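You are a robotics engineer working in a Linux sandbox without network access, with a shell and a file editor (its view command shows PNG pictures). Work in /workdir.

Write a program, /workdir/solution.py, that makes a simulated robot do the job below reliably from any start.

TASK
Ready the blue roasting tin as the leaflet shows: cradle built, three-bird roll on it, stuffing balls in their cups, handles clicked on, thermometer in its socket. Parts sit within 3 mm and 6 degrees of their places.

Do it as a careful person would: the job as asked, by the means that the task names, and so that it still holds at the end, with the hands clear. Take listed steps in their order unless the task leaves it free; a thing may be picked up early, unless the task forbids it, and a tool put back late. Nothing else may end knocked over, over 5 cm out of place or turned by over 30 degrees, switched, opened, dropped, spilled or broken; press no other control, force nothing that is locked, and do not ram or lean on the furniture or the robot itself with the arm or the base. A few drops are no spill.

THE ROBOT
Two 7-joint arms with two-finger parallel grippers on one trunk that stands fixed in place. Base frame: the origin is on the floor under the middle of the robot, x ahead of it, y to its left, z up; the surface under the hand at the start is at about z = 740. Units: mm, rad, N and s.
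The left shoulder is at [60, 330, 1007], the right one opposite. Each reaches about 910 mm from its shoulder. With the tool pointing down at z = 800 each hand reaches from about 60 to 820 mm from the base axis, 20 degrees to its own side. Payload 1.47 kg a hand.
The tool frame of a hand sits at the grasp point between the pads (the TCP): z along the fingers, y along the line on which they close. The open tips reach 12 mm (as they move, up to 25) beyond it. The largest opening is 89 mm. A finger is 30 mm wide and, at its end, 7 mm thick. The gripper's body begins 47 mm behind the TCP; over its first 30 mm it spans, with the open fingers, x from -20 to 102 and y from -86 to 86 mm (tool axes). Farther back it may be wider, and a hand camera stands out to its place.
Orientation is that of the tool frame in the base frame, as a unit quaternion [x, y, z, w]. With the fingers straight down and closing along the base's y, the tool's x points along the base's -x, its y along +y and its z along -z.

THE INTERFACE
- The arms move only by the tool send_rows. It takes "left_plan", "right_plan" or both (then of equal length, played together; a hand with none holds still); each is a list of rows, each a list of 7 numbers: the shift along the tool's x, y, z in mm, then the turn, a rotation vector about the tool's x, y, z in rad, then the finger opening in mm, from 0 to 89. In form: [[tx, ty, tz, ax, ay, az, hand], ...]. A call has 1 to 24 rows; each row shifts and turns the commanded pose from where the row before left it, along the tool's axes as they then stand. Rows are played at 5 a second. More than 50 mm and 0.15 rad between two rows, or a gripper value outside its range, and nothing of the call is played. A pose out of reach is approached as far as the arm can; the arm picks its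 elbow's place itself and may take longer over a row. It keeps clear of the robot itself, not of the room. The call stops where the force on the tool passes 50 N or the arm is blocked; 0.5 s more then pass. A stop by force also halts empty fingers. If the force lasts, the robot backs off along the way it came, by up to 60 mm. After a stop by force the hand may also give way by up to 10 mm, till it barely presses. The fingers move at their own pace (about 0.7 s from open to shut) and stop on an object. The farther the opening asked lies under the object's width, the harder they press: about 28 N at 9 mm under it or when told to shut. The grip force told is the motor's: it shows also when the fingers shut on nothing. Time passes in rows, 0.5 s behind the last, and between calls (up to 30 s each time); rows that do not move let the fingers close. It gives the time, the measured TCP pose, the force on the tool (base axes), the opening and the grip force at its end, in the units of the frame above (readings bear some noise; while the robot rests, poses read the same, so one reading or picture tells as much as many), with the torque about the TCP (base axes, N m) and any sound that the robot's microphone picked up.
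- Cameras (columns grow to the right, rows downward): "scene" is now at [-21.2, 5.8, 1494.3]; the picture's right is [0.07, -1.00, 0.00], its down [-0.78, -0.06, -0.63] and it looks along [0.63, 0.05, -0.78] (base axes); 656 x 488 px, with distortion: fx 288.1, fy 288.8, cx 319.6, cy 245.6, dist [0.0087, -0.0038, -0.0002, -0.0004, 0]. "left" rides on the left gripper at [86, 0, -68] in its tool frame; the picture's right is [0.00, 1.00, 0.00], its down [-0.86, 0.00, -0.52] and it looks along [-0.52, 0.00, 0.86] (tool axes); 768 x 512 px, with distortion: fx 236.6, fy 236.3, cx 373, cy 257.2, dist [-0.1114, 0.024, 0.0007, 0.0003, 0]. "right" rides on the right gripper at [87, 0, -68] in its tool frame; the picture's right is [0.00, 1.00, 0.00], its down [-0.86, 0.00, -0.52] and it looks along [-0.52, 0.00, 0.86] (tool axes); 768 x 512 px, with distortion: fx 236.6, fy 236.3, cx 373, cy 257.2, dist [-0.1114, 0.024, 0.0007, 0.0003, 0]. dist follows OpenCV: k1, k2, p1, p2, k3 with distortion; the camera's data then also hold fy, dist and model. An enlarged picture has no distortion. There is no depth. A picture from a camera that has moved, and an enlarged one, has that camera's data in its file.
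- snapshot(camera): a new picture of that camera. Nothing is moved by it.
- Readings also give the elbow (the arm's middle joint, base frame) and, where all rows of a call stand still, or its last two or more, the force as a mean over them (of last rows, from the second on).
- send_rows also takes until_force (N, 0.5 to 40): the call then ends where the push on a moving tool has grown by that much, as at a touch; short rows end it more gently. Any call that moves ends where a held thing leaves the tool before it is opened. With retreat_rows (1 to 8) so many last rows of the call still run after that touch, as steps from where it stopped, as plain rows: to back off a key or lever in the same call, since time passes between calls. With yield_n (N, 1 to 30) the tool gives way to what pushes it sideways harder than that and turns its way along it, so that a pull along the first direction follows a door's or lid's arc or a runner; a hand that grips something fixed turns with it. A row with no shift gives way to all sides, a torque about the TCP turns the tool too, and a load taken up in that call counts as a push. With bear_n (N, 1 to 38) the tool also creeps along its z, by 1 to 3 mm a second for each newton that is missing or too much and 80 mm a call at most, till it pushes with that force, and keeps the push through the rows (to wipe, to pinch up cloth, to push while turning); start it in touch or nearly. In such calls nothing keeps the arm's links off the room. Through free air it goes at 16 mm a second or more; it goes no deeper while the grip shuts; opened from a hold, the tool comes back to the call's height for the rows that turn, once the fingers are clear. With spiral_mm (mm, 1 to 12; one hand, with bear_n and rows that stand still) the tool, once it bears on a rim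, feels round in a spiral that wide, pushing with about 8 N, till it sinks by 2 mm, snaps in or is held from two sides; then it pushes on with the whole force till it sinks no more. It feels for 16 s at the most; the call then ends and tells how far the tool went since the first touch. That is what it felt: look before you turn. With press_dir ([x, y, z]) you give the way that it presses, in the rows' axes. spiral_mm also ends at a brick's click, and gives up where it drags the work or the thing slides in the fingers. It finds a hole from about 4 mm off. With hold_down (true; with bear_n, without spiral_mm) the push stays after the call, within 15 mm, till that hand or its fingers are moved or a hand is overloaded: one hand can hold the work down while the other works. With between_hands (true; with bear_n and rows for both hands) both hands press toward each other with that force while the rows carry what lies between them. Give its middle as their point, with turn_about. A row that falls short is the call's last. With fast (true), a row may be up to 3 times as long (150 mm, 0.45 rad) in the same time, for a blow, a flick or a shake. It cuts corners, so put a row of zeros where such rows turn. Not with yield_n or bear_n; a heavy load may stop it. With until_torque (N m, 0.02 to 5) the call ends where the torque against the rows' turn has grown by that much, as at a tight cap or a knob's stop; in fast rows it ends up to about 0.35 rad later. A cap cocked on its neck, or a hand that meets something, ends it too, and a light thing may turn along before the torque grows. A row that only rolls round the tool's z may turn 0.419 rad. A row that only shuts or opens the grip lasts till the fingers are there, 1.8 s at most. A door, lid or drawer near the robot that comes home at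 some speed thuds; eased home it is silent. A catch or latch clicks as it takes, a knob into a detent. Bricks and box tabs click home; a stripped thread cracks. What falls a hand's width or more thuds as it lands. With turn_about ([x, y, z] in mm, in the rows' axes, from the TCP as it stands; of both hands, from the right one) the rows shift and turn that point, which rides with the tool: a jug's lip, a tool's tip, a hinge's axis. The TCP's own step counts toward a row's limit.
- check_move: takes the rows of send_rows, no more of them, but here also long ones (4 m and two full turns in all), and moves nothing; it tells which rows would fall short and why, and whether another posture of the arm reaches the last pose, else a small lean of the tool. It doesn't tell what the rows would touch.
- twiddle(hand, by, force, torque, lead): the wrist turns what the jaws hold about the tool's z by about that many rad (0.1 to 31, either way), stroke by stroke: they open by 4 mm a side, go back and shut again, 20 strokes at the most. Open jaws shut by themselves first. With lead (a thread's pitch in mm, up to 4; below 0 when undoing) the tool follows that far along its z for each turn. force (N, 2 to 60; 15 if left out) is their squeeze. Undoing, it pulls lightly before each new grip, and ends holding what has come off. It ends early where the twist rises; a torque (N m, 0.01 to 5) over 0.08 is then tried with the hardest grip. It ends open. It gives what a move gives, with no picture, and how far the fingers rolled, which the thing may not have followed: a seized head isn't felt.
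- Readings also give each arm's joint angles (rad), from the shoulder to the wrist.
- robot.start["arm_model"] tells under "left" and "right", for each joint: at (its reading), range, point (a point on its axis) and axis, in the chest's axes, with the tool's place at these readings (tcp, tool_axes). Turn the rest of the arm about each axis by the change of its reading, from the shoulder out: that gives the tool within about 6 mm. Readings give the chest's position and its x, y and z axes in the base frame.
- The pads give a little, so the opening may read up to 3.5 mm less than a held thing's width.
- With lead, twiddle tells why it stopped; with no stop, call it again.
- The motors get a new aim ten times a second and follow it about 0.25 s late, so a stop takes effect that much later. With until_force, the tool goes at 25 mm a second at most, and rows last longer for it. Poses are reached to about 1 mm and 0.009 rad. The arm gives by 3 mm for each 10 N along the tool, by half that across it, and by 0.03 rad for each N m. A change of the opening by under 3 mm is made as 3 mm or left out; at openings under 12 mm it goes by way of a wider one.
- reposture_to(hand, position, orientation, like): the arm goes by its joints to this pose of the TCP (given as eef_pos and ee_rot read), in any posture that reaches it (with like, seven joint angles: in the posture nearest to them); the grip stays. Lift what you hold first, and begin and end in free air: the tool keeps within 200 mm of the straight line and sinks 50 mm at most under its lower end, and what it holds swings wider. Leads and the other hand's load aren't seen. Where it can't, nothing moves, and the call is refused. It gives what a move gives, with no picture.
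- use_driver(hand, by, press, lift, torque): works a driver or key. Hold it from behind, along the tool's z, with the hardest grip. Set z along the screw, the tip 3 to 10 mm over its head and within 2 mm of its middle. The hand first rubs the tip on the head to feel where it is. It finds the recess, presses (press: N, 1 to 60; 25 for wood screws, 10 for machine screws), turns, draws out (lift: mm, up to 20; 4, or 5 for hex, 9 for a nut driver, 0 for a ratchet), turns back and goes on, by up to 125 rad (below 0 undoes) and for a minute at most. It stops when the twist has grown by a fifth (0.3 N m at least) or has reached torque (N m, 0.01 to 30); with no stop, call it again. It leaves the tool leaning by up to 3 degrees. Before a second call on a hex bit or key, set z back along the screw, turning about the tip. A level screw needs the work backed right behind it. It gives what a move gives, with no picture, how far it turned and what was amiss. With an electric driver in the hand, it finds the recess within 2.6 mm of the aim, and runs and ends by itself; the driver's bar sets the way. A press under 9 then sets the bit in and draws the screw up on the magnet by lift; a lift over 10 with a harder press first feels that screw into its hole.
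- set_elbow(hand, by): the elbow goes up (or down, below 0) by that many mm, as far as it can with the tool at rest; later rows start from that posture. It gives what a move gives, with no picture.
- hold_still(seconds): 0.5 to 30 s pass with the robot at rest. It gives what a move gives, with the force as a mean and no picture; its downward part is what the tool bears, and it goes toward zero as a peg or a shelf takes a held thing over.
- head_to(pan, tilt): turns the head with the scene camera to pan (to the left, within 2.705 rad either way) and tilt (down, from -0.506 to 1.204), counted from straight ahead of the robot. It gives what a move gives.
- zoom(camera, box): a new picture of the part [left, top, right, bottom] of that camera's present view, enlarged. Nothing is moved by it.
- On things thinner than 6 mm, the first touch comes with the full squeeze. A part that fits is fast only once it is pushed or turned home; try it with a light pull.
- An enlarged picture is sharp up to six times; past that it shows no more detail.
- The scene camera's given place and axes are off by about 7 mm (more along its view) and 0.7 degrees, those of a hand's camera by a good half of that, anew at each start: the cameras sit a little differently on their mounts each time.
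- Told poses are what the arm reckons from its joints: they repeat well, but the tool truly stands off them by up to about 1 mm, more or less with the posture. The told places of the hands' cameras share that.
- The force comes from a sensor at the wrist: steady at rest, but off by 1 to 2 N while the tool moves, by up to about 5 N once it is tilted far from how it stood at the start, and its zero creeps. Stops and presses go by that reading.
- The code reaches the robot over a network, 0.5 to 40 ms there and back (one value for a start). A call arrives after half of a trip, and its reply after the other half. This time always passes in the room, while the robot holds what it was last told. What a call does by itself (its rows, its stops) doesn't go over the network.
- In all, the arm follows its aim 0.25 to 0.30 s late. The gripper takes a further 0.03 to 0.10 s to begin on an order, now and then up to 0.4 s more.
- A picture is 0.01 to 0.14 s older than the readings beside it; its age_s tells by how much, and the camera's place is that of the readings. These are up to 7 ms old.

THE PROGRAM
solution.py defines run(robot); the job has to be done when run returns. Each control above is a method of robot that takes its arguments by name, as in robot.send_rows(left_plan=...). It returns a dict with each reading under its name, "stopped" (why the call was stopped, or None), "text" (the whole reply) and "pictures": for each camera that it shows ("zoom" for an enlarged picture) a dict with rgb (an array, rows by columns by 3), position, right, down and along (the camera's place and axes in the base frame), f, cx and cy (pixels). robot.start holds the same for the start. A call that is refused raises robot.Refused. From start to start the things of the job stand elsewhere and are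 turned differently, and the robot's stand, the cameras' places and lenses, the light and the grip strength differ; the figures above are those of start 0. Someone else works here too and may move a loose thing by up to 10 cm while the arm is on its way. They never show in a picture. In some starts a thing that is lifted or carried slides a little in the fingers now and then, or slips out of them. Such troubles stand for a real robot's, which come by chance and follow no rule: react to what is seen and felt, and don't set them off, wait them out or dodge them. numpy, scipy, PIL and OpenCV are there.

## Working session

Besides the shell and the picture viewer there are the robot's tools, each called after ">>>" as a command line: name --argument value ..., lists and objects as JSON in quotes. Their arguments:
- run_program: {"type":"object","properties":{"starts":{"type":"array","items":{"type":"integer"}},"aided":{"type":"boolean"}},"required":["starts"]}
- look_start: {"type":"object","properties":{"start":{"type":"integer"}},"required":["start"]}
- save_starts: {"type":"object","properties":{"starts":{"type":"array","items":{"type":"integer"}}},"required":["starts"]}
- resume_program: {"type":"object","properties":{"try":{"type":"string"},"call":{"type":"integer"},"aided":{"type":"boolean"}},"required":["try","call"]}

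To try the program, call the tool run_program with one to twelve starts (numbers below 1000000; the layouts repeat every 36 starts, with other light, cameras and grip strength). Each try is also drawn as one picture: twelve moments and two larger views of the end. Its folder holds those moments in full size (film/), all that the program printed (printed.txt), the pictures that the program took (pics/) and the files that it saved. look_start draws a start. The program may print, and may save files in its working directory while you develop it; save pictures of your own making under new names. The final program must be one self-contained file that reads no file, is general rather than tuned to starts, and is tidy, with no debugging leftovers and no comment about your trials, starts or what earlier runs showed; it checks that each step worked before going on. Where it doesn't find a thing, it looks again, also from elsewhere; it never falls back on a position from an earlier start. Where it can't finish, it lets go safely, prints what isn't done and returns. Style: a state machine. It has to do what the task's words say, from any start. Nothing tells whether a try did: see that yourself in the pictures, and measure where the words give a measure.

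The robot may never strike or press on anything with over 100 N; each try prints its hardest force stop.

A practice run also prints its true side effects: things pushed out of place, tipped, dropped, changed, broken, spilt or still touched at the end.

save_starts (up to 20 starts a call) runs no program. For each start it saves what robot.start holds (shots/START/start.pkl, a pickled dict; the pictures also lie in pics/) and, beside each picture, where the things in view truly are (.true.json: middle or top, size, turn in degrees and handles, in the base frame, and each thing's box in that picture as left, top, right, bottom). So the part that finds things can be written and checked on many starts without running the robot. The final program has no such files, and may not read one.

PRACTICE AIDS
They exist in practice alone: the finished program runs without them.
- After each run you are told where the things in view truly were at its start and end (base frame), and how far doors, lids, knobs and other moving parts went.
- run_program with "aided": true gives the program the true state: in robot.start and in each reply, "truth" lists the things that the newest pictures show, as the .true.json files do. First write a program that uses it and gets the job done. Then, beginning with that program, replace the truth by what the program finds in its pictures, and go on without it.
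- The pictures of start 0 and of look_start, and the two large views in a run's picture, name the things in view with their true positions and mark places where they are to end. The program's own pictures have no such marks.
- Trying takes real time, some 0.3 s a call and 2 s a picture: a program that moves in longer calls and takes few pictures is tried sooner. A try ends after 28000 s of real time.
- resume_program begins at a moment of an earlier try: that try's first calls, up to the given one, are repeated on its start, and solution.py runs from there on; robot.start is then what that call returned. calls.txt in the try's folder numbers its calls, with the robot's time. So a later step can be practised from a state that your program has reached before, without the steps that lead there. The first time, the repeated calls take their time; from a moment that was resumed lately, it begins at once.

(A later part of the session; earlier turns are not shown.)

```bash
cd /workdir && cat src/80_job.py
```

```text
# ---------------------------------------------------------------- the job

PATIENCE, TOLERANCE = 8, 2.1
PATIENCE = 5  #dev
ROUND_THE_TIN = [(0, 0), (-240, 130), (-240, -130), (0, 280), (0, -280), (170, 130), (170, -130), (-240, 360), (-240, -360)]
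PROBES = [(0.0, 0.0)] + [radius * turn(Z, angle)[:2, 0] for radius, step in ((1.6, 60), (3.1, 36))
                         for angle in range(0, 360, step)]


class State(Enum):
    START = auto()
    CALIBRATE = auto()
    SURVEY = auto()
    SEARCH = auto()
    CONFIRM = auto()
    CHOOSE = auto()
    AIM = auto()
    DRAG = auto()
    GRASP = auto()
    LIFT = auto()
    CARRY = auto()
    SEAT = auto()
    RELEASE = auto()
    CLICK = auto()
    CHECK = auto()
    INSPECT = auto()
    RECOVER = auto()
    FINISH = auto()
    DONE = auto()


def round_about(thing, margin):
    """Points that frame a thing in a picture."""
    skin = thing.kind.shape.skin
    return carry(thing.pose, list(itertools.product(*zip(skin.min(0) - margin, skin.max(0) + margin))))


def squared_up(T):
    """The pose (tool frame) of a part, once the pads have pressed its sides flat against them."""
    normal = T[:3, np.abs(T[1, :3]).argmax()]
    out = twist([0, 0, 0, *np.degrees(np.cross(normal * np.sign(normal[1]), Y))]) @ T
    out[:3, 3] = T[:3, 3]
    return out


class Job:
    """The state machine. Each state is a method that returns the next state; a Setback leads to RECOVER.

    setbacks, and shifts of parts on the table, are counted since the last part went in. seen is the held part's pose as
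    the hand's camera last had it. leads are spots near which a missing part may be, and suspects may be such parts."""

    def __init__(self, robot):
        self.robot = robot
        self.hands = [Hand(robot, "left"), Hand(robot, "right")]
        self.scene = Camera(robot, "scene")
        self.world = World(tuple(self.hands))
        self.move = self.seen = self.trouble = None
        self.calibrated, self.setbacks, self.shifts = False, 0, 0
        self.inspections, self.leads, self.suspects = [], [], []

    def run(self, state=State.START):
        while state is not State.DONE:
            log("==", state.name); checkpoint(self, state)  #dev
            try:
                state = getattr(self, state.name.lower())()
            except Exception as setback:
                if not isinstance(setback, Setback): import traceback; traceback.print_exc()  #dev
                log("SETBACK", setback); print("setback in", state.name, setback)  #dev
                self.trouble, state = setback, State.FINISH if state is State.RECOVER else State.RECOVER

    # ------------------------------------------------------------ moving and looking

    @property
    def hand(self):
        return self.hands[0]

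    def use(self, hand):
        """Makes this the working hand, with the other one out of the way."""
        if hand is not self.hand:
            self.park()
            self.world.move_tin(self.world.tin.pose @ inverse(self.hand.bias) @ hand.bias)
            self.hands.reverse()

    def swing(self, goal):
        if not self.hand.swing_to(goal):
            raise Setback("the arm was stopped on its way")

    def park(self):
        if not self.hand.parked:
            self.travel(self.hand.gate)
            self.swing(self.hand.rest)
            self.hand.parked = True

    def travel(self, goal):
        """Takes the working hand to goal on a clear path."""
        hand, held, clutter = self.hand, self.world.held, self.world.clutter()
        if hand.parked:
            hand.parked = False
            self.swing(hand.gate)
        if goal is hand.aim:
            return
        legs = plan_path(hand, goal, clutter, carry(held.pose, held.kind.shape.skin[::2]) if held else None)
        if legs is None:
            raise Setback("there is no clear way for the arm")
        for stretch in stretches(legs, 50 if clutter.round_arm(hand.side, goal) > 45 else 25):
            hand.raise_elbow(min(clutter.round_arm(hand.side, T) for leg in stretch for T in leg))
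            if not hand.follow(stretch, 160 if held else 220):
                raise Setback("the arm was stopped on its way")
        hand.raise_elbow(clutter.round_arm(hand.side, goal))

    def overview(self):
        self.park()
        pose, pictures = camera_pose(self.scene.lens), []
        for xs, ys in itertools.product(((150, 530), (530, 930)), ((-520, -140), (-140, 240), (240, 640))):
            pictures.append(self.scene.picture(pose, list(itertools.product(xs, ys, (TABLE, TABLE + 40)))))
        return Overview(from_above(pictures, (120, -560), (1000, 700)))

    def beside(self, hover, step):
        """A free pose about step (tool axes) from hover, on either side; hover itself if there is none."""
        hand, clutter = self.hand, self.world.clutter()
        poses = (raised(hover, up) @ shift(*np.multiply(step, share)) for up in (0, 20) for share in (1, -1, 0.6, -0.6))
        return next((T for T in poses if strain(hand.side, T) < 9 and clutter.round(hand.side, T, hand.opening) > 12),
                    hover)

    def look(self, points, *poses):
        pictures = []
        for T in poses:
            self.travel(T)
            pictures.append(self.hand.picture(points))
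        return pictures

    def find_tin_in(self, picture, span):
        T = self.world.fit([picture], self.world.tin, span)
        if T is None:
            raise Setback("the tin isn't where it was")
        return T

    def sight_tin(self, pictures):
        """Blends these pictures into what is known of the tin's pose (if it has moved, they alone count).

        The cameras' poses are then shifted to match, so that the pictures measure against the tin."""
        world = self.world
        T = world.fit(pictures, world.tin, [6, 6, 1, 0.2, 0.2, 2])
        if T is None or support(pictures, TIN.shape, T) < 0.45:
            raise Setback("the tin isn't where it was")
        change = untwist(inverse(world.tin.pose) @ T)
        world.sightings = 1 if np.linalg.norm(change[:2]) > 4 or abs(change[5]) > 1.2 else world.sightings + 1
        world.move_tin(world.tin.pose @ twist(change * max(1 / world.sightings, 0.4)))
        for picture in pictures:
            picture.pose = world.tin.pose @ inverse(T) @ picture.pose

    # ------------------------------------------------------------ states: getting to know the table

    def start(self):
        for hand in self.hands:
            hand.parked = hand.parked or (hand.swing_to(hand.gate) and hand.swing_to(hand.rest))
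        view = self.overview()
        self.world.room.pose = self.world.find_room(view.picture, 170)
        self.world.find_leaflets(view)
        self.world.find_tin(view)
        return State.CALIBRATE

    def calibrate(self):
        """Corrects the mounts of all cameras by their views of the tin, and measures where the side wall stands."""
        world, tin, reckoned = self.world, self.world.tin, {}
        corner = carry(world.room.pose, [(-40, 40, 0), (-40, -400, 0), (550, 40, 0)])
        for hand in world.hands:
            self.use(hand)
            hand.opening, views = 89.0, []
            for distance, twist_by in ((280, 0), (240, 75), (240, -75)):
                T = viewpoint(hand, world.clutter(), tin.pose[:3, 3], distance, twist_by)
                if T is not None:
                    picture, = self.look(np.r_[round_about(tin, 25), carry(T, FINGERS.points)], T)
                    slide = 18 if views else 48
                    views.append((picture, self.find_tin_in(picture, [slide, slide, 16, 0.7, 0.7, 3])))
                    world.move_tin(views[-1][1])
            if not views:
                raise Setback("the tin is out of reach")
            fingers = finger_views([picture for picture, _ in views])
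            hand.camera.mount, off, tip = calibrate(
                (TIN.shape, [20, 20, 0, 0.2, 0.2, 3], [(picture, tin.pose, T) for picture, T in views]),
                (FINGERS, [0.3, 0.3, 0.3, 0, 0, 0], fingers))
            proofs = [support([picture], TIN.shape, tin.pose @ off) for picture, _ in views]
            proofs.append(np.mean([support([picture], FINGERS, tool @ tip) for picture, tool, _ in fingers]))
            log("mount", hand.name, untwist(hand.camera.mount), pv(tin.pose @ off), "tip", tip[:3, 3], np.round(proofs, 2))  #dev
            if min(proofs) < 0.45 or np.linalg.norm(tip[:3, 3]) > 5:
                raise Setback("the views of the tin and of the fingers don't agree")
            world.move_tin(tin.pose @ off)
            hand.move_tip(tip)
            reckoned[hand] = tin.pose
            if hand.side > 0:
                world.room.pose = world.find_room(*self.look(corner, hand.gate), 45)
        for hand in world.hands:
            hand.bias = inverse(tin.pose) @ reckoned[hand]
        self.park()
        of_tin, of_room = (self.scene.picture(camera_pose(self.scene.lens), points) for points in (round_about(tin, 50), corner))
        self.scene.mount, *_ = calibrate(
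            (TIN.shape, [0.3, 0.3, 0.3, 0.05, 0.05, 0.1], [(of_tin, tin.pose, self.find_tin_in(of_tin, [48, 48, 0, 0, 0, 3]))]),
            (ROOM.shape, [1, 1, 0.3, 0, 0, 0.1], [(of_room, world.room.pose, world.find_room(of_room, 45))]))
        log("mount scene", untwist(self.scene.mount))  #dev
        self.calibrated, world.sightings = True, 1
        return State.SURVEY

    def survey(self):
        world, view = self.world, self.overview()
        world.find_leaflets(view)
        world.find_tin(view)
        world.forget_absent(view)
        self.suspects += world.find_parts(view)
        self.leads += list(world.tin.pose[:2, 3] + ROUND_THE_TIN)
        return State.CARRY if world.held else State.CHOOSE

    def look_round(self, point, distance, frame):
        """Pictures of the points in frame, from several sides of point, with the handiest hand; none if it is out of reach."""
        for hand in sorted(self.hands, key=lambda hand: np.linalg.norm(point - shoulder(hand.side)) - 150 * (hand is self.hand)):
            twists = np.array([65, 0, -65]) + (0, 0, 25, -25)[self.setbacks % 4]
            poses = [viewpoint(hand, self.world.clutter(), point, distance, twist_by) for twist_by in twists]
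            poses = [T for T in poses if T is not None]
            if len(poses) > 1:
                self.use(hand)
                hand.opening = 89.0
                return self.look(frame, *poses)
        return []

    @property
    def certainty(self):
        """The proof at which a part that was missing counts as found."""
        return 0.52 - 0.02 * self.setbacks

    def search(self):
        """Looks at the table round the next lead, for all that is missing or has shifted."""
        world, point = self.world, np.r_[self.leads.pop(0)[:2], TABLE]
        pictures = self.look_round(point, 290, point + list(itertools.product((-170, 170), (-170, 170), [0])))
        if pictures:
            log("searching", point, [p.number for p in pictures]); _SEARCHES.append((_plain(self, {}, self.robot), point, [(p.number, p.pose, p.tool, p.fingers) for p in pictures])); pickle.dump(_SEARCHES, open("searches.pkl", "wb"))  #dev
            world.take_stock(pictures)
            for kind in PARTS:
                self.suspects += world.find_strays(pictures, kind, point, 190, self.certainty + 0.08)
        return State.CHOOSE

    def confirm(self):
        """Takes a close look at what may be a missing part."""
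        thing = self.suspects.pop(0)
        point = thing.pose[:3, 3]
        pictures = self.look_round(point, 230, round_about(thing, 35)) if self.world.missing(thing.kind) else []
        if pictures:
            log("searching", point, [p.number for p in pictures], "close", thing.kind.name); _SEARCHES.append((_plain(self, {}, self.robot), point, [(p.number, p.pose, p.tool, p.fingers) for p in pictures])); pickle.dump(_SEARCHES, open("searches.pkl", "wb"))  #dev
            self.world.find_strays(pictures, thing.kind, point, 35, self.certainty)
        return State.CHOOSE

    def choose(self):
        world = self.world
        if self.suspects:
            return State.CONFIRM
        if self.leads and any(map(world.missing, PARTS)):
            return State.SEARCH
        world.adopt()
        place, self.leads = world.due(), []
        stage = place and place.kind
        if stage in (ROLL, HANDLE, None) and stage not in self.inspections:
            self.inspections.append(stage)
            return State.INSPECT
        if not place:
            return State.FINISH
        things = [thing for thing in world.loose if thing.kind is place.kind]
        if world.missing(place.kind) and not (things and self.setbacks > 1):
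            raise Setback(f"a {place.kind.name} is not in sight")
        if self.shifts > PATIENCE:
            raise Setback(f"shifting the {place.kind.name} doesn't bring it within reach")
        astray = [thing for thing in things if world.in_tin(thing.pose[:3, 3])]
        self.move = plan_step(world, self.hands, astray or things, place) or plan_step(world, self.hands, things, place)
        if not self.move:
            self.lose_sight_of((astray or things)[0], "can't be brought to its place")
        log("move", self.move.hand.name, place.kind.name, pv(self.move.pick), "->", pv(self.move.put), self.move.place is not None)  #dev
        return State.AIM

    # ------------------------------------------------------------ states: taking a part

    def lose_sight_of(self, thing, why="isn't where it was"):
        self.world.loose.remove(thing)
        self.world.doubts.append(thing)
        self.leads.append(thing.pose[:3, 3])
        raise Setback(f"the {thing.kind.name} {why}")

    def aim(self):
        world, thing, hover = self.world, self.move.thing, backed(self.move.pick)
        self.use(self.move.hand)
        self.hand.opening = self.move.opening
        pictures = self.look(round_about(thing, 22), self.beside(hover, thing.kind.sidestep), hover)
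        spans = level_span(thing.pose, 10, 6, 3, 1), level_span(thing.pose, 6, 4, 6, 8)
        T = world.fit(pictures, thing, *spans, turns=thing.kind.alike)
        if T is None:
            self.lose_sight_of(thing)
        thing.pose = T
        planned, self.move = self.move, plan_step(world, [self.hand], [thing], world.due())
        if not self.move or (planned.grip and not self.move.grip):
            self.shifts += 1
            return State.CHOOSE
        return State.GRASP if self.move.grip else State.DRAG

    def approach(self):
        """Brings the open fingers to the move's pick pose, with a last look at the part on the way."""
        hand, move, thing = self.hand, self.move, self.move.thing
        hand.opening = move.opening
        if max(apart(hand.aim, backed(move.pick))) > 8:
            self.travel(backed(move.pick))
        hand.go(backed(move.pick, 32))
        pictures = [hand.picture(round_about(thing, 15))]
        if self.world.share_shown(pictures, thing) > 0.35:
< truncated lines 310-313 >
...ght_of(thing)
        if hand.feel(move.pick, 15, 4) and hand.pose[2, 3] > move.pick[2, 3] + (1.5 if move.grip else 5.5):
            hand.go(backed(move.pick))
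            raise Setback("the fingers met something on their way down")

    def drag(self):
        hand, move = self.hand, self.move
        self.approach()
        for _ in range(6):
            if not hand.feel(raised(move.put, hand.aim[2, 3] - move.put[2, 3]), 25, 14):
                break
        hand.go(backed(hand.aim))
        self.world.loose.remove(move.thing)
        self.leads.append(move.put[:3, 3])
        self.shifts += 1
        return State.SURVEY

    def grasp(self):
        world, hand, move, kind = self.world, self.hand, self.move, self.move.thing.kind
        self.approach()
        if move.grip.sink and not hand.stopped:
            hand.feel(backed(move.pick, -move.grip.sink), 3, 1.5)
        if kind.squeeze:
            hand.pinch(move.grip.width - kind.bite, kind.squeeze)
        else:
            hand.open_to(move.grip.width - kind.bite)
        if not self.gripping():
            hand.open_to(move.opening)
            hand.go(backed(move.pick))
            raise Setback(f"the fingers missed the {kind.name}")
        world.loose.remove(move.thing)
        world.held = held = Thing(kind, inverse(hand.pose) @ move.pick @ inverse(move.grip.pose))
        log("held", untwist(held.pose @ move.grip.pose))  #dev
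        held.pose[1, 3] = inverse(move.grip.pose)[1, 3] if kind is FRAME else 0.0
        if kind in (FRAME, HANDLE) or move.grip.rough:
            held.pose = squared_up(held.pose)
        if kind is not BALL:
            self.seen = self.fit_held(self.picture_held(), held.pose, (2.5, 1.5, 2.5), (0.7, 1.5, 0.7))
        return State.LIFT

    def gripping(self):
        """Whether the fingers bear on the part. A light squeeze is noisy, so it is read twice before it counts as none."""
        hand = self.hand
        if hand.squeeze < 0.5:
            hand.play([hand.aim])
        return 2.5 < hand.gap < self.move.grip.width + 3 and hand.squeeze >= 0.5

    def picture_held(self):
        held = self.world.held
        return self.hand.picture(round_about(Thing(held.kind, self.hand.pose @ held.pose), 10))

    def fit_held(self, picture, pose, slides, turns):
        """The held part's pose in the tool frame as the picture has it, within slides and turns (tool axes) of pose."""
        kind, axes = self.world.held.kind, np.abs(pose[:3, :3].T).round(1)
        T = self.world.fit([picture], Thing(kind.squashed or kind, picture.tool @ pose), np.r_[axes @ slides, axes @ turns])
        if T is not None: log("  in hand", untwist(inverse(picture.tool) @ T @ self.move.grip.pose))  #dev
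        return pose if T is None else inverse(picture.tool) @ T

    def has_slid(self):
        """Whether the held part has moved in the fingers since it was last seen; if so, its pose is corrected."""
        held = self.world.held
        if not self.gripping():
            raise Setback(f"the {held.kind.name} has slipped out of the fingers")
        if held.kind is BALL:
            return False
        picture, shape = self.picture_held(), (held.kind.squashed or held.kind).shape
        poses = [self.seen, self.fit_held(picture, self.seen, (5, 0, 5), (0, 5, 0)),
                 self.fit_held(picture, self.seen, (15, 0, 15), (0, 25, 0))]
        proofs = [support([picture], shape, picture.tool @ pose) for pose in poses]
        log("  slid?", np.round(proofs, 2))  #dev
        if max(proofs) < 0.3 and self.move.place:
            raise Setback(f"the {held.kind.name} isn't where it was in the fingers")
        now = poses[np.argmax(proofs - np.array([0, 0.08, 0.13]))]
        if now is self.seen:
            return False
        log("SLID", untwist(now @ inverse(self.seen))); print("slid", held.kind.name, untwist(now @ inverse(self.seen)).round(1))  #dev
        held.pose, self.seen = now @ inverse(self.seen) @ held.pose, now
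        return True

    def lift(self):
        """Lifts the part. One that is caught, or is slipping but still held, is set down again to be taken afresh."""
        hand, held, low = self.hand, self.world.held, self.hand.aim
        if hand.go(raised(low, 50), 60):
            self.has_slid()
            return State.CARRY
        if not self.gripping():
            raise Setback(f"the {held.kind.name} didn't come up")
        print("put back", held.kind.name); log("PUT BACK")  #dev
        hand.feel(low, 15, 2.5)
        held.pose, self.move.place = inverse(hand.pose) @ self.move.thing.pose, None
        return State.RELEASE

    # ------------------------------------------------------------ states: putting it in its place

    def goal_aside(self):
        """Where to lay the held part down on the table, or None. Fingers that reach under it let go of it a little higher."""
        world, move, held = self.world, self.move, self.world.held
        others = (rest_spots(world, held, lay) for lay in held.kind.lays)
        for spots in itertools.chain([move.stopover], others):
            goals = [raised(T @ twin, by) for T in spots for twin in held.kind.twins for by in (0, 2.5, 5)]
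            goal = plan_put(world, self.hand, move.grip.width, goals) if goals else None
            if goal is not None:
                return goal
        return None

    def carry(self):
        world, hand, move, held = self.world, self.hand, self.move, self.world.held
        seat = None if move.grip.rough else plan_put(world, hand, move.grip.width, seats(world, world.due()))
        aside = self.goal_aside() if seat is None or self.setbacks % 3 == 2 else None
        goal, move.place = (seat, world.due()) if aside is None else (aside, None)
        if goal is None:
            raise Setback(f"there is nowhere to put the {held.kind.name}")
        move.put = goal @ inverse(held.pose)
        self.travel(raised(move.put, 50))
        if move.place:
            on_tin = inverse(world.tin.pose) @ goal
            self.sight_tin([hand.picture(round_about(world.tin, 10))])
            goal = world.tin.pose @ on_tin
            if held.kind is HANDLE:
                goal = self.over_pegs(goal)
        if self.has_slid():
            return State.CARRY
        move.put = goal @ inverse(held.pose)
        return State.SEAT

    def over_pegs(self, goal):
        """A handle's goal, set over the pegs of its frame as they stand: a frame can lean in its slot."""
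        world, hover = self.world, self.hand.aim
        frame = min((part for part in world.placed if part.kind is FRAME), key=lambda part: apart(part.pose, goal)[0])
        pictures = self.look(round_about(frame, 8), self.beside(hover, (0, 45, 0)), self.beside(hover, (0, -45, 0)))
        self.travel(hover)
        T = world.fit(pictures, frame, [2, 2, 2, 0.3, 3, 0.6])
        if T is None:
            raise Setback("a frame isn't in its slot")
        return flat(*carry(T, (0, 0, 87))[:2], goal[2, 3], yaw_of(goal) + wrap(yaw_of(T) - yaw_of(frame.pose)))

    def seat(self):
        hand, move, kind = self.hand, self.move, self.world.held.kind
        if not move.place:
            hand.feel(raised(move.put, 7), 25, 4)
        elif kind is FRAME:
            self.tip_in()
        elif kind in (HANDLE, THERMOMETER):
            self.enter(raised(move.put, move.place.entry + 3), 9)
        elif kind is BALL:
            if self.enter(raised(move.put, 24), 19):
                hand.feel(raised(move.put, 5), 3, 2)
        else:
            hand.settle(raised(move.put, move.place.entry + 4))
        if not (move.place and kind is HANDLE):
            hand.feel(raised(hand.aim, move.put[2, 3] - hand.aim[2, 3] - 2.5), *{BALL: (3, 2), ROLL: (3, 3)}.get(kind, (5, 5)))
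        height = hand.pose[2, 3] - move.put[2, 3]
        log("seat height", height, "error", hand.pose[:2, 3] - move.put[:2, 3])  #dev
        if not self.gripping():
            raise Setback(f"the {kind.name} has slipped out of the fingers")
        if move.place and height > (4 if kind is FRAME else 7):
            raise Setback(f"the {kind.name} doesn't go down into its place")
        if move.place and kind is THERMOMETER:
            deeper = (raised(move.put, -depth) for depth in (18, 12, 6))
            hand.feel(next((T for T in deeper if self.world.clutter().round_hand(T, hand.gap + 6) > 1.5), hand.aim), 8, 4)
        return State.RELEASE

    def enter(self, above, depth):
        """Lowers the held part from above by depth; where it is stopped, tries again to the side. True if it had to."""
        hand = self.hand
        for probe in PROBES:
            hand.settle(shift(*probe) @ above)
            if not hand.feel(raised(hand.aim, -depth), 3, 5):
                log("entered at", probe)  #dev
                return any(probe)
            hand.go(raised(hand.aim, above[2, 3] - hand.aim[2, 3]), 30)
            if not self.gripping():
                break
        raise Setback(f"the {self.world.held.kind.name} doesn't find its way in")

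    def tip_in(self):
        """Enters a frame in its slot: one corner first, along to the slot's end, and then the other corner."""
        hand, held = self.hand, self.world.held
        frame = self.move.put @ held.pose
        end = -np.sign(frame[:3, 1] @ (frame[:3, 3] - shoulder(hand.side)))

        def tool(inset, height, tilt):
            corner = shift(0, end * 57.8)
            return frame @ corner @ shift(0, -end * inset, height) @ turn(X, -end * tilt) @ inverse(held.pose @ corner)

        self.enter(tool(2.5, 23, 3.5), 8.5)
        correction = shift(*(hand.aim[:3, 3] - tool(2.5, 14.5, 3.5)[:3, 3]))
        hand.feel(correction @ tool(-1.5, 14.5, 3.5), 3, 2.5)
        correction = shift(*(hand.aim[:3, 3] - tool(0, 14.5, 3.5)[:3, 3]))
        hand.feel(correction @ tool(0, 14.5, 0), 6, 6)
        log("tipped in", correction[:3, 3], hand.pose[2, 3] - self.move.put[2, 3])  #dev

    def release(self):
        world, hand, move = self.world, self.hand, self.move
        move.thing.pose, world.held = hand.pose @ world.held.pose, None
        world.loose.append(move.thing)
        hand.open_to(move.grip.width + move.thing.kind.slack)
        hand.go(backed(hand.aim, 25), 40)
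        hand.go(backed(hand.aim, 45))
        if move.place:
            return State.CLICK if move.thing.kind is HANDLE else State.CHECK
        if move.thing.kind is HANDLE:
            move.thing.pose = flat(*move.thing.pose[:2, 3], TABLE, yaw_of(move.thing.pose)) @ FACE_UP
        self.shifts += 1
        self.setbacks += self.setbacks % 3 == 2
        return State.CHOOSE

    def click(self):
        """Presses a handle home with the shut fingers: at its middle, and if need be toward each end."""
        hand, hover, handle = self.hand, self.hand.aim, self.move.thing
        lowest = carry(hover, (-13 * np.clip(10 * hover[2, 0], -1, 1), 0, fingertips(0)))
        hand.open_to(0)
        for along in (0, 35, -35):
            above = shift(*(carry(handle.pose, (along, 0, 12)) - lowest)) @ hover
            hand.go(above)
            clicked = hand.feel(raised(above, -14), 5, 4) and (hand.snapped or hand.press(32))
            log("click", clicked, hand.pose[2, 3] - above[2, 3])  #dev
            hand.go(above, 40)
            if clicked:
                break
        hand.opening = self.move.opening
        hand.go(hover)
        handle.pose = raised(handle.pose, -self.move.place.drop)
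        if not clicked:
            raise Setback("the handle doesn't click on")
        return State.CHECK

    def check(self):
        hover, place = self.hand.aim, self.move.place
        self.world.install(self.move.thing, place)
        pictures = self.look(round_about(self.world.tin, 10), hover, self.beside(hover, place.kind.sidestep))
        self.sight_tin(pictures)
        if not self.world.verify(pictures, place, TOLERANCE + 0.2 * self.setbacks):
            self.leads.append(self.world.tin.pose[:3, 3])
            raise Setback(f"the {place.kind.name} doesn't sit right")
        self.setbacks = self.shifts = 0
        return State.CHOOSE

    def inspect(self):
        """Another look at the uppermost parts, which only lie in their places and could have been shifted since."""
        world, hand = self.world, self.hand
        poses = (viewpoint(hand, world.clutter(), carry(world.tin.pose, (x, 0, 20)), 250) for x in (-50, 50))
        pictures = self.look(round_about(world.tin, 10), *(T for T in poses if T is not None))
        if pictures:
            self.sight_tin(pictures)
            bare = any(thing.kind is ROLL and not world.in_tin(thing.pose[:3, 3]) for thing in world.loose)
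            topped = any(part.kind is HANDLE for part in world.placed)
            world.verify_shown(pictures, (FRAME, ROD) if bare else (ROLL, BALL), 4.2 if topped else 3.0)
            self.leads.append(world.tin.pose[:3, 3])
        return State.CHOOSE

    # ------------------------------------------------------------ states: trouble, and the end

    def recover(self):
        world, hand, slipping = self.world, self.hand, "left the tool" in (self.hand.stopped or "")
        self.setbacks += 1
        if self.move:
            self.move.hand.failures += [self.move.put] if world.held else [self.move.pick]
        if not hand.parked and hand.aim[2, 3] < TABLE + 150:
            hand.feel(within_reach(hand.side, raised(hand.aim, 40)), 25, 15)
        dropped = world.held and not self.gripping()
        if dropped:
            print("LOST", world.held.kind.name, hand.pose[:3, 3].round(), _CALLS[0]); log("LOST", world.held.kind.name)  #dev
            world.held, self.leads = None, [hand.pose[:3, 3]]
        if self.setbacks > PATIENCE:
            return State.FINISH
        if not self.calibrated:
            return State.START
        if dropped:
            return State.INSPECT
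        if world.held and slipping:
            return State.CARRY
        return State.CHOOSE if self.leads and not world.held else State.SURVEY

    def finish(self):
        world, hand = self.world, self.hand
        if world.held:
            with suppress(Exception):
                goal = self.goal_aside()
                self.travel(tool_pose((*free_spots(world)[0], 900), 0) if goal is None
                            else raised(goal @ inverse(world.held.pose), 30))
            with suppress(Exception):
                if not hand.parked:
                    hand.feel(raised(hand.aim, TABLE - carry(hand.aim, world.held.skin)[:, 2].min()), 15, 4)
                    hand.open_to(self.move.opening)
                    hand.go(backed(hand.aim))
                    world.held = None
        with suppress(Exception):
            self.park()
        undone = Counter(place.kind.name for place in world.places if not place.part)
        if undone:
            print(f"Stopped because {self.trouble}. Not in place:", ", ".join(f"{n} x {name}" for name, n in undone.items()))
        return State.DONE


def run(robot):
    Job(robot).run()
```

```bash
cd /workdir && cat src/60_world.py src/70_plan.py
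```

```text
# ---------------------------------------------------------------- what is known about the table

class Setback(Exception):
    """A step didn't work out."""


class World:
    """Poses are in the base frame, but that of the held part is in the tool frame.

    doubts are finds that a close look did not bear out. sightings counts close looks at the tin where it now stands."""

    def __init__(self, hands=()):
        self.hands, self.steps = hands, leaflet_steps()
        self.room = Thing(ROOM, flat(230, 570, TABLE, 0))
        self.tin = self.tray = self.stand = self.held = None
        self.leaflets, self.racks, self.loose, self.doubts = [], {}, [], []
        self.lumps, self.cached, self.sightings = np.zeros((0, 3)), (None, None), 0

    @property
    def places(self):
        return [place for step in self.steps for place in step]

    @property
    def placed(self):
        return [place.part for place in self.places if place.part]

    def due(self):
        """The next place to fill: of the empty ones in the first unfinished step, the hardest to reach."""
        def distance(place):
            return min(np.linalg.norm((self.tin.pose @ place.pose)[:3, 3] - shoulder(side)) for side in (1, -1))

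        empty = ([place for place in step if not place.part] for step in self.steps)
        return max(next(filter(None, empty), []), key=distance, default=None)

    def missing(self, kind):
        return kind.count - sum(thing.kind is kind for thing in (*self.placed, *self.loose, self.held) if thing)

    def mistakes(self):
        return [thing for thing in self.doubts if sum(overlap(thing, other) for other in self.doubts) > 1]

    def things(self, without=None):
        things = self.room, *self.leaflets, *self.racks.values(), self.tin, self.tray, self.stand, *self.placed, *self.loose
        return [thing for thing in things if thing and thing is not without]

    def clutter(self, without=None):
        things = self.things(without)
        state = (len(self.lumps), *(thing.pose.tobytes() for thing in things))
        if state != self.cached[0]:
            self.cached = state, Clutter(np.concatenate([self.lumps] + [thing.skin for thing in things]))
        return self.cached[1]

    def bounds(self):
        """The corners of the part of the table on which the kit may lie."""
        return self.room.pose[:2, 3] + [10, -980], self.room.pose[:2, 3] + [770, -10]

    def in_tin(self, point):
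        return (np.abs(carry(inverse(self.tin.pose), point)[:2]) < (148, 108)).all()

    def floor(self, point):
        on_tray = self.tray and (np.abs(carry(inverse(self.tray.pose), point)[:2]) < 116).all()
        return TABLE + TIN_FLOOR * bool(on_tray or self.in_tin(point))

    def move_tin(self, T):
        self.tin.pose = flat(*T[:2, 3], TABLE, yaw_of(T))
        for place in self.places:
            if place.part:
                place.part.pose = self.tin.pose @ place.pose

    def install(self, thing, place):
        self.loose.remove(thing)
        place.part, thing.pose = thing, self.tin.pose @ place.pose

    def shade(self, pictures, thing):
        """Tells the pictures what may stand between them and the thing."""
        near = [other for other in self.things(thing) if np.linalg.norm(other.pose[:3, 3] - thing.pose[:3, 3]) < 290]
        for picture in pictures:
            picture.screens = [*picture.fingers, *(solid for other in near for solid in other.solids)]
            if self.held and picture.fingers and thing.kind not in (self.held.kind, self.held.kind.squashed):
                picture.screens += list(self.held.kind.shape.solids_at(picture.tool @ self.held.pose))

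    def fit(self, pictures, thing, *spans, turns=()):
        """The thing's pose by close pictures, or None if they don't bear it out.

        A later span, or the thing after one of the turns, has to fit clearly better."""
        kind, best, needed = thing.kind, None, thing.kind.proof
        self.shade(pictures, thing)
        for way, span in itertools.product((np.eye(4), *turns), spans):
            T, proof = kind.locate(pictures, thing.pose @ way, (np.reshape(span, (2, 3)) @ np.abs(way[:3, :3]).round()).ravel())
            log("  fit", kind.name, pv(T), "moved", untwist(inverse(thing.pose) @ T), "proof", proof)  #dev
            _FITS.append((kind.name, [p.number for p in pictures], [p.pose for p in pictures], T, proof))  #dev
            if proof > needed:
                best, needed = T, proof + 0.07
        return best

    def find_room(self, picture, span):
        T, proof = locate([picture], ROOM.shape, self.room.pose, [span, span, 0, 0, 0, 0], 1.0)
        log("room", pv(T), proof)  #dev
        if proof < 0.2:
            raise Setback("the table's edges are not in sight")
        return T

    def find_leaflets(self, view):
        T, proof = locate([view.picture], LEAFLET.shape, self.room.pose @ shift(608, -430), [100, 100, 0, 0, 0, 3], 1.5)
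        log("leaflet", pv(T), proof)  #dev
        if proof < 0.4:
            raise Setback("the leaflet is not in sight")
        self.leaflets = [Thing(LEAFLET, T), Thing(LEAFLET, T @ shift(-12, -715))]

    def find_tin(self, view):
        if self.tin and self.in_view(view, self.tin, 1.5):
            return
        found = view.hunt(TIN, *self.bounds(), wipe=False)
        if not found:
            raise Setback("the tin is not in sight")
        ends, self.sightings = [found[0].pose @ flip for flip in HALF_TURNS], 0
        if self.placed:
            self.move_tin(min(ends, key=lambda T: apart(T, self.tin.pose)[1]))
        else:
            self.tin = Thing(TIN, max(ends, key=lambda T: support([view.picture], TIN.shape, T)))
        log("tin", pv(self.tin.pose))  #dev

    def share_shown(self, pictures, thing):
        """How much of the thing's outline is in these pictures and not hidden by something else."""
        def count(framed):
            return sum(len(picture.outline(thing.kind.shape, thing.pose, framed=framed)[0]) for picture in pictures)

        self.shade(pictures, thing)
        shown = count(True)
        for picture in pictures:
            picture.screens = []
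        return shown / max(count(False), 1)

    def in_view(self, view, thing, share):
        """Whether the view shows the thing about where it is thought to be, with that share of the usual proof."""
        self.shade([view.whole], thing)
        proof = locate([view.whole], thing.kind.shape, thing.pose, level_span(thing.pose, 5, 0), 1.0)[1]
        log("  in view", thing.kind.name, pv(thing.pose), proof)  #dev
        return bool(proof > share * thing.kind.proof)

    def forget_absent(self, view):
        self.loose = [thing for thing in self.loose
                      if self.share_shown([view.whole], thing) < 0.5 or self.in_view(view, thing, 0.7)]

    def hunt(self, view, kind, count=1):
        things = view.hunt(kind, *self.bounds(), count, self.loose + self.mistakes()) if count > 0 else []
        for thing in things:
            height = thing.pose[2, 3] + self.floor(thing.pose[:3, 3]) - TABLE
            thing.pose[:3, 3] = view.picture.at_height(view.picture.project(thing.pose[:3, 3]), height)
            log("  found", kind.name, pv(thing.pose))  #dev
        return things

    def find_parts(self, view):
        """Adds the loose parts that the view shows clearly to those that are known. Returns those that need a close look."""
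        for thing in (*self.leaflets, self.tin, *self.placed, *self.loose):
            view.cover(thing)
        self.tray = self.tray or next(iter(view.hunt(TRAY, *self.bounds(), wipe=False)), None)
        self.stand = self.stand or next(iter(self.hunt(view, STAND)), None)
        if self.stand:
            view.cover(self.stand)
        for kind in (ROLL, BALL, HANDLE):
            self.loose += self.hunt(view, kind, self.missing(kind))
        for kind, rack in RACKS.items():
            for row in self.hunt(view, rack.row, self.missing(kind) // kind.count):
                self.racks[kind] = Thing(rack.kind, row.pose)
                self.loose += [Thing(kind, row.pose @ slot) for slot in rack.slots]
        suspects = [thing for kind in RACKS for thing in self.hunt(view, kind, self.missing(kind))]
        for thing in filter(None, (self.tray, *self.racks.values())):
            view.cover(thing)
        lumps = view.lumps()
        self.lumps = lumps[lumps[:, 0] > self.bounds()[0][0]]
        view.wipe(morph(view.masks["tinted"] | view.masks["brown"], cv2.MORPH_DILATE, 9))
        if self.missing(THERMOMETER):
            suspects += self.hunt(view, THERMOMETER, 2)
            suspects += [Thing(THERMOMETER, self.stand.pose @ IN_STAND)] if self.stand else []
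        return suspects

    def verify(self, pictures, place, tolerance):
        """Measures a part against its place. One that is off counts as loose again, and one that isn't seen as lost."""
        thing = place.part
        spans = [[6, 6, 1, 0, 0, 0]] if thing.kind is BALL else [[6, 6, 0, 0, 0, 3], [6, 6, 6, 3, 3, 3]]
        T = self.fit(pictures, thing, *spans)
        log("placed", thing.kind.name, None if T is None else untwist(inverse(thing.pose) @ T))  #dev
        if T is not None:
            if np.linalg.norm((T - thing.pose)[:3, 3] * [1, 1, 0.6]) < tolerance + thing.kind.leeway:
                return True
            thing.pose = T
            self.loose.append(thing)
        place.part = None
        return False

    def verify_shown(self, pictures, kinds, tolerance):
        for place in self.places:
            if place.part and place.kind in kinds and self.share_shown(pictures, place.part) > 0.65:
                self.verify(pictures, place, tolerance)

    def adopt(self):
        """Counts loose parts as placed that already sit in a place of the present step."""
        step = next((step for step in self.steps if not all(place.part for place in step)), [])
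        for place, thing in itertools.product(step, self.loose):
            if not place.part and thing.kind is place.kind and thing.kind is not HANDLE and thing in self.loose:
                twins = self.tin.pose @ place.pose @ np.array(place.kind.twins)
                if any(distance < 1.5 and angle < 8 for distance, angle in (apart(T, thing.pose) for T in twins)):
                    self.install(thing, place)

    def take_stock(self, pictures):
        """Checks the known parts against close pictures; those that have gone count as missing."""
        for thing in list(self.loose):
            if self.share_shown(pictures, thing) > 0.65:
                T = self.fit(pictures, thing, level_span(thing.pose, 6, 4, 2, 1), level_span(thing.pose, 14, 9, 3, 3))
                if T is None:
                    self.loose.remove(thing)
                else:
                    thing.pose = T

    def could_lie(self, thing):
        """Whether the thing would rest on the table or on something known, rather than be sunk in or float."""
        lowest, (low, high) = thing.skin[:, 2].min() - TABLE, self.bounds()
        if (thing.pose[:2, 3] < low - 10).any() or (thing.pose[:2, 3] > high + 10).any():
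            return False
        return -4 < lowest < 8 or (lowest > 0 and self.clutter().gap_to(thing.skin) < 6)

    def find_strays(self, pictures, kind, point, reach, certainty):
        """Adds the missing parts of a kind that the pictures show for certain within reach of point. Returns likely ones."""
        while self.missing(kind):
            found = strays(self, pictures, kind, point, reach)
            log("strays", kind.name, [(pv(t.pose), round(float(p), 2)) for t, p in found[:4]])  #dev
            if not found or found[0][1] < certainty:
                return [thing for thing, proof in found[:2] if proof > kind.proof]
            thing = found[0][0]
            _FITS.append((kind.name, [p.number for p in pictures], [p.pose for p in pictures], thing.pose, found[0][1]))  #dev
            self.loose.append(thing)
            self.lumps = self.lumps[cKDTree(thing.skin[:, :2]).query(self.lumps[:, :2])[0] > 25]
        return []


def best_find(finds):
    return max(finds, key=lambda find: find[1])


def strays(world, pictures, kind, point, reach):
    """Things of a kind that would account for what the known things leave unexplained, with their proof, the best first."""
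    known, leads = world.things(), []
    rests = [T for some in kind.rests.values() for T in some] + list(kind.tumbles)
    for picture in pictures:
        picture.screens = [*picture.fingers, *(solid for board in world.leaflets for solid in board.solids)]
        view = Overview(from_above([picture], point - reach - 130, point + reach + 130))
        view.picture.screens = picture.screens
        view.picture = view.picture.without(known)
        for board in world.leaflets:
            view.cover(board)
        leads += view.leads(kind, kind.colour or "edges", rests, point[:2] - reach, point[:2] + reach, True)[:15]
    views, tried, found = [picture.without(known) for picture in pictures], [], []
    for _, T in sorted(leads, key=lambda lead: -lead[0]):
        if len(tried) < 14 and not any(distance < 10 and angle < 15 for distance, angle in (apart(T, S) for S in tried)):
            tried.append(T)
            T, proof = best_find(kind.locate(views, T, level_span(T, *span), 1.0) for span in ((12, 6, 20, 12), (24, 10, 20, 20)))
            if proof > 0.7 * kind.proof:
                found.append(best_find([(T, proof), kind.locate(views, T, level_span(T, 7, 6, 7, 12))]))
    things, others = [], [other for other in world.loose + world.placed if other.kind is kind]
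    for T, proof in sorted(found, key=lambda find: -find[1]):
        thing = Thing(kind, T)
        if world.could_lie(thing) and not any(apart(other.pose, T)[0] < 5 for other in others):
            things.append((thing, proof))
            others.append(thing)
    return things


# ---------------------------------------------------------------- choosing grips and paths

HOVER, LEAST_ROOM = 70.0, 0.6


@dataclass(eq=False)
class Move:
    """One hand takes a thing with the tool at pick, and lets go of it with the tool at put.

    place is None where the thing is only shifted, and grip too where the fingers, open by opening, only drag it.
    stopover holds the pose on the table that the thing is shifted to, if one is planned."""

    hand: Hand
    thing: Thing
    grip: Grip
    opening: float
    pick: np.ndarray
    put: np.ndarray
    place: Place = None
    stopover: tuple = ()


def backed(T, by=HOVER):
    return T @ shift(0, 0, -by)


class Options:
    """Tool poses for one end of a move, by grip, site and twin. The room round one is checked once it is a favourite.

    The fingers open by spread beyond the grip's width, and the tool needs room to rise by lift."""

    def __init__(self, hand, holds, sites, clutter_at, spread, lift=50):
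        self.hand, self.holds, self.clutter_at, self.spread, self.lift = hand, holds, clutter_at, spread, lift
        self.poses = poses = sites @ np.array([grip.pose for grip in holds])[:, None, None]
        lean = np.degrees(np.arccos(np.clip(-poses[..., 2, 2], -1, 1)))
        heights = sites[..., 2, 3] - sites[..., 2, 3].min(-1, keepdims=True)
        self.costs = np.where(lean < 62, 0.03 * lean + 0.5 * heights, np.inf)
        for variants in (poses, backed(poses), raised(poses, lift)):
            able = np.isfinite(self.costs)
            self.costs[able] += strain(hand.side, variants[able]) / 3
        for T in hand.failures:
            self.costs += 6 * (np.abs(poses - T).max(-2) @ [25, 25, 25, 1] < 9)
        self.checked = np.zeros(self.costs.shape, bool)

    def best(self):
        return self.costs.reshape(len(self.costs), -1).min(1)

    def favourite(self, k):
        return (k, *np.unravel_index(self.costs[k].argmin(), self.costs.shape[1:]))

    def settled(self, k):
        """Whether the favourite with grip k has been checked before; checks it otherwise."""
        index = self.favourite(k)
        if self.checked[index]:
            return True
        T, clutter, shut, room = self.poses[index], self.clutter_at(index[1]), self.holds[k].width, 12.0
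        wide, risen = shut + self.spread, raised(T, self.lift)
        for pose, gap in ((T, wide), (T, shut), (backed(T, 20), wide), (backed(T), wide), (raised(T, 0.4 * self.lift), shut),
                          (risen, shut)):
            room = clutter.round_hand(pose, gap, room) if room > LEAST_ROOM else room
        for pose in (T, backed(T), risen):
            room = min(room, clutter.round_arm(self.hand.side, pose) / 2) if room > LEAST_ROOM else room
        self.costs[index] += 6 / room - 6 / 12 if room > LEAST_ROOM else np.inf
        self.checked[index] = True
        return False


def best_pair(pairs):
    """Of pairs of Options (picks and puts, one pair a hand, the first preferred) the easiest two poses with the same grip.

    Returns the hand, the grip, the site's number and the two poses; None if there are none."""
    holds = pairs[0][0].holds
    extras = np.add.outer(0.7 * np.arange(len(pairs)), [grip.cost for grip in holds])
    totals = np.array([picks.best() + puts.best() for picks, puts in pairs]) + extras
    while np.isfinite(totals.min()):
        choice, k = np.unravel_index(totals.argmin(), totals.shape)
        picks, puts = pairs[choice]
        if all(options.settled(k) for options in sorted((puts, picks), key=lambda options: options.costs.size)):
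            pick = picks.favourite(k)
            return picks.hand, holds[k], pick[1], picks.poses[pick], puts.poses[puts.favourite(k)]
        totals[choice, k] = picks.costs[k].min() + puts.costs[k].min() + extras[choice, k]
    return None


def plan_move(world, hands, things, goals, rough=False):
    """The easiest way to take one of the things to one of the goal poses, or None."""
    kind = things[0].kind
    holds = [grip for grip in kind.grips if rough or not grip.rough]
    starts = np.array([thing.pose for thing in things])[:, None] @ np.array(kind.twins)
    round_thing = functools.cache(lambda k: world.clutter(things[k]))
    round_goal = world.clutter(things[0] if len(things) == 1 else None)
    found = best_pair([(Options(hand, holds, starts, round_thing, kind.margin),
                        Options(hand, holds, np.array(goals)[None], lambda _: round_goal, kind.slack)) for hand in hands])
    if found is None:
        return None
    hand, grip, site, pick, put = found
    return Move(hand, things[site], grip, grip.width + kind.margin, pick, put, stopover=(put @ inverse(grip.pose),))


def plan_put(world, hand, width, goals):
    """The best of the goal poses for the thing that the hand holds, or None."""
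    held, clutter = world.held, world.clutter()
    puts = Options(hand, [Grip(inverse(held.pose), width)], np.array(goals)[None], lambda _: clutter,
                   held.kind.slack)
    while np.isfinite(puts.best()[0]):
        if puts.settled(0):
            return goals[puts.favourite(0)[2]]
    return None


def seats(world, place):
    """All the poses in which a part may be let go of at its place."""
    twins = place.kind.twins
    if place.kind is BALL:
        twins = [raised(T, by) for T in spins(Z, (90, 98, 82), HALF_TURNS) for by in (0, 5, 9)]
    return world.tin.pose @ raised(place.pose, place.drop) @ np.array(twins)


def free_spots(world, without=None):
    """Spots on the free table in front of the robot, the handiest first."""
    xs, ys = np.arange(max(world.bounds()[0][0] + 60, 300), 640, 20), np.arange(-300, 400, 20)
    spots = np.array([spot for spot in itertools.product(xs, ys) if world.floor((*spot, 0)) == TABLE])
    spots = spots[cKDTree(world.clutter(without).points[:, :2]).query(spots)[0] > 45]
    return spots[np.argsort(np.linalg.norm((spots - [400, 0]) * [1, 1.3], axis=1))]


def rest_spots(world, thing, lay, count=14):
    """Poses in which the thing could be laid down on the free table in that way."""
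    kind, low = thing.kind, world.bounds()[0]
    taken, chosen, poses = cKDTree(world.clutter(thing).points[:, :2]), [], []
    yaws = np.arange(0, 360 if lay[2, 2] < 0.9 else kind.period or 1, 30)
    for spot in free_spots(world, thing):
        if len(chosen) < count and all(np.linalg.norm(spot - other) > 50 for other in chosen):
            turned = [flat(*spot, TABLE, yaw) @ lay for yaw in yaws]
            turned = [T for T in turned if taken.query(carry(T, kind.shape.skin[::5])[:, :2])[0].min() > 25
                      and carry(T, kind.shape.skin)[:, 0].min() > low[0] + 25]
            chosen, poses = chosen + [spot] * bool(turned), poses + turned
    return poses


def plan_relay(world, hands, things, goals):
    """A move to a spot on the table from which the goals are reached: at once, or by way of the kind's earlier lays."""
    kind = things[0].kind
    for remove, lay in enumerate(kind.lays):
        stops, reached = [Thing(kind, T) for T in rest_spots(world, things[0], lay)], []
        for _ in range(4):
            onward = plan_move(world, world.hands, stops, goals, rough=remove > 0) if stops and len(goals) else None
            if not onward:
                break
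            reached += list(onward.thing.pose @ np.array(kind.twins))
            move = plan_move(world, hands, things, reached[-len(kind.twins):], rough=True)
            if move:
                return move
            stops.remove(onward.thing)
        goals = reached
    return None


@functools.cache
def hooks():
    """Poses of the shut fingers just behind a handle, down at the floor or only over its upper edge.

    The origin is on the floor, and x points into the handle's side."""
    outline, poses = Shape(1.5), []
    for (low, high), k in itertools.product(finger_boxes(0)[:3], (1, -1)):
        outline.box(low * [1, k, 1], high * [1, k, 1], edges=True)
    for lean, bearing, yaw in itertools.product((5, 16, 27, 36, 44, 51), range(0, 360, 30), range(0, 360, 30)):
        T = tool_pose((0, 0, 0), yaw, lean * turn(Z, bearing)[:2, 0])
        for height, play in ((2.5, 3), (9, 1.5)):
            points = carry(T, outline.points)
            lowest = points[:, 2].min()
            points = points[points[:, 2] < lowest + 16 - height]
            front = points[points[:, 0] > points[:, 0].max() - 1.5]
            if front[:, 2].min() < lowest + 3 or np.ptp(points[:, 0]) < 50:
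                pose = shift(-play - points[:, 0].max(), -front[:, 1].mean(), height - lowest) @ T
                poses.append(Grip(pose, 0, 0.05 * (20 - np.ptp(front[:, 1])) + 0.03 * np.ptp(points[:, 0]) + 0.2 * height))
    return poses


def pushed(thing, contact, step):
    """Where a thing on the floor goes when a point of it is pushed along by a short step."""
    lever = contact - thing.pose[:3, 3]
    spread = thing.kind.shape.skin.var(0).sum()
    angle = np.degrees(np.cross(lever, step)[2] / (spread + lever[:2] @ lever[:2]))
    return Thing(thing.kind, flat(*contact + step, angle) @ shift(*-contact) @ thing.pose)


def shoves(world, thing):
    """For each place at a handle's sides and ends: its pose, the poses to which it could be pushed, and what each gains."""
    clutter, spot = world.clutter(thing), free_spots(world)[0]
    base = flat(*thing.pose[:2, 3], world.floor(thing.pose[:3, 3]), yaw_of(thing.pose))
    faces = [flat(along, -9, 0, 90) for along in (0, 25, -25, 52, -52)] + [shift(-66)]
    least, tall = min(clutter.gap_to(thing.skin) - 0.5, 4), cKDTree(clutter.tall[:, :2])

    def remoteness(thing):
        headroom = min(tall.query(thing.pose[:2, 3])[0], 70)
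        return np.linalg.norm(thing.skin[:, :2] - spot, axis=1).mean() - 2 * min(clutter.gap_to(thing.skin), 12) - 1.5 * headroom

    for face in (base @ twin @ face for twin in HALF_TURNS for face in faces):
        ends, gains = [], []
        for skew in (0, 20, -20):
            step, moved = 10 * (face @ turn(Z, skew))[:3, 0], thing
            for count in range(1, 9):
                moved = pushed(moved, face[:3, 3] + (count - 1) * step, step)
                if clutter.gap_to(moved.skin) < least or apart(moved.pose, thing.pose)[1] > 35:
                    break
                gain = remoteness(thing) - remoteness(moved)
                if gain > 4:
                    ends, gains = ends + [shift(*(count + 0.3) * step) @ face], gains + [gain]
        if ends:
            yield face, np.array(ends), np.array(gains)


def plan_drag(world, hands, things):
    """A move that sets the shut fingers against one of the handles and brings it toward free room, or None."""
    choices = [(thing, *shove) for thing in things for shove in shoves(world, thing)]
    for thing, face, ends, gains in sorted(choices, key=lambda choice: -choice[-1].max()):
        clutter = world.clutter(thing)
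        pairs = [[Options(hand, hooks(), sites, lambda _: clutter, 0, 0) for sites in (face[None, None], ends[None])]
                 for hand in hands]
        for _, puts in pairs:
            puts.costs -= 0.08 * gains
        found = best_pair(pairs)
        if found:
            hand, _, _, pick, put = found
            if clutter.round(hand.side, (pick + put) / 2, 0) > LEAST_ROOM:
                return Move(hand, thing, None, 0, pick, put)
    return None


def plan_step(world, hands, things, place):
    """A move straight to the place, or else one that makes such a move possible."""
    goals = seats(world, place)
    move = plan_move(world, hands, things, goals)
    if move:
        move.place, move.stopover = place, ()
    move = move or plan_relay(world, hands, things, goals)
    return move or (plan_drag(world, hands, things) if place.kind is HANDLE else None)


def within_reach(side, T):
    """T, drawn in toward the shoulder as far as the arm needs."""
    inward = unit((shoulder(side) - T[:3, 3]) * [1, 1, 0])
    poses = np.array([shift(*(inward * by)) @ T for by in range(0, 200, 10)])
    return poses[(posture(side, poses)[0][:, 3] > 0.66).argmax()]


def detours(side, A, B):
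    """Ways from A to B as lists of stops: straight, then over ever higher arches, then round by chance."""
    def lifted(T, height):
        return within_reach(side, raised(T, height - T[2, 3])) if height > T[2, 3] else T

    for height in (0, 850, 875, 900, 930, 970):
        yield [A, lifted(A, height), lifted(B, height), B]
    random = np.random.default_rng(0)
    for k in range(400):
        stops = []
        for near, far in ((A, B), (B, A)):
            T = (near if random.random() < 0.7 else far).copy()
            T[:3, 3] = near[:3, 3] + (far - near)[:3, 3] * random.uniform(0, 0.5)
            scatter = (30 + k / 3) * random.normal([-0.4, -0.4 * side, 0.8], 0.7)
            scatter[2] = max(scatter[2], min(A[2, 3], B[2, 3]) - T[2, 3])
            stops.append(within_reach(side, shift(*scatter) @ T))
        yield [A, *stops, B]


def plan_path(hand, goal, clutter, load=None):
    """Straight legs from the hand's pose to goal that keep clear, or None. load: points on what the hand holds."""
    def room(T):
        space = clutter.round(hand.side, T, max(hand.opening, hand.gap), 16)
        if load is not None:
            points = carry(T, load)
            space = min(space, clutter.gap_to(points), points[:, 2].min() - TABLE)
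        return space

    def passable(path):
        if np.abs(np.diff(posture(hand.side, path)[0], axis=0)).max() > 0.6:
            return False
        if np.isinf(strain(hand.side, path[2:], 0.15)).any():
            return False
        needs = np.min([0.7 * space - 1 + 0.08 * np.linalg.norm(path[:, :3, 3] - T[:3, 3], axis=1)
                        for T, space in ends], 0)
        return all(room(path[k]) >= min(needs[k], 14) for k in np.random.default_rng(0).permutation(len(path)))

    ends = [(T, room(T)) for T in (hand.aim, goal)]
    for stops in detours(hand.side, hand.aim, goal):
        legs = [sweep(hand.side, A, B) for A, B in zip(stops, stops[1:]) if A is not B]
        if passable(np.concatenate(legs)):
            return legs
    return None


def stretches(legs, angle):
    """The legs, cut up and grouped so that the tool turns by about angle at most in a group: the elbow drifts as it turns."""
    groups = [[]]
    for leg in legs:
        first, *others = np.array_split(leg, int(sum(apart(A, B)[1] for A, B in zip(leg, leg[1:])) / angle) + 1)
        groups[-1].append(first)
        groups += [[piece] for piece in others]
    return groups


def viewpoint(hand, clutter, point, distance, twist_by=0.0):
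    """A pose from which the hand's camera sees the point, the camera's side turned by twist_by from outward."""
    outward = unit((point - shoulder(hand.side))[:2])
    yaw = np.degrees(np.arctan2(outward[1], outward[0])) + twist_by
    for farther, lean, slant in itertools.product((0, 40, 90), (0, 15, 30), (26, 13, 0)):
        T = tool_pose((0, 0, 0), yaw, outward * lean)
        ray = carry(T @ turn(Y, -slant), Z)
        T = shift(*(point - (distance + farther) * ray - carry(T, hand.camera_on_tool[:3, 3]))) @ T
        if strain(hand.side, T) < 3 and clutter.round(hand.side, T, hand.opening) > 18:
            return T
    return None
```

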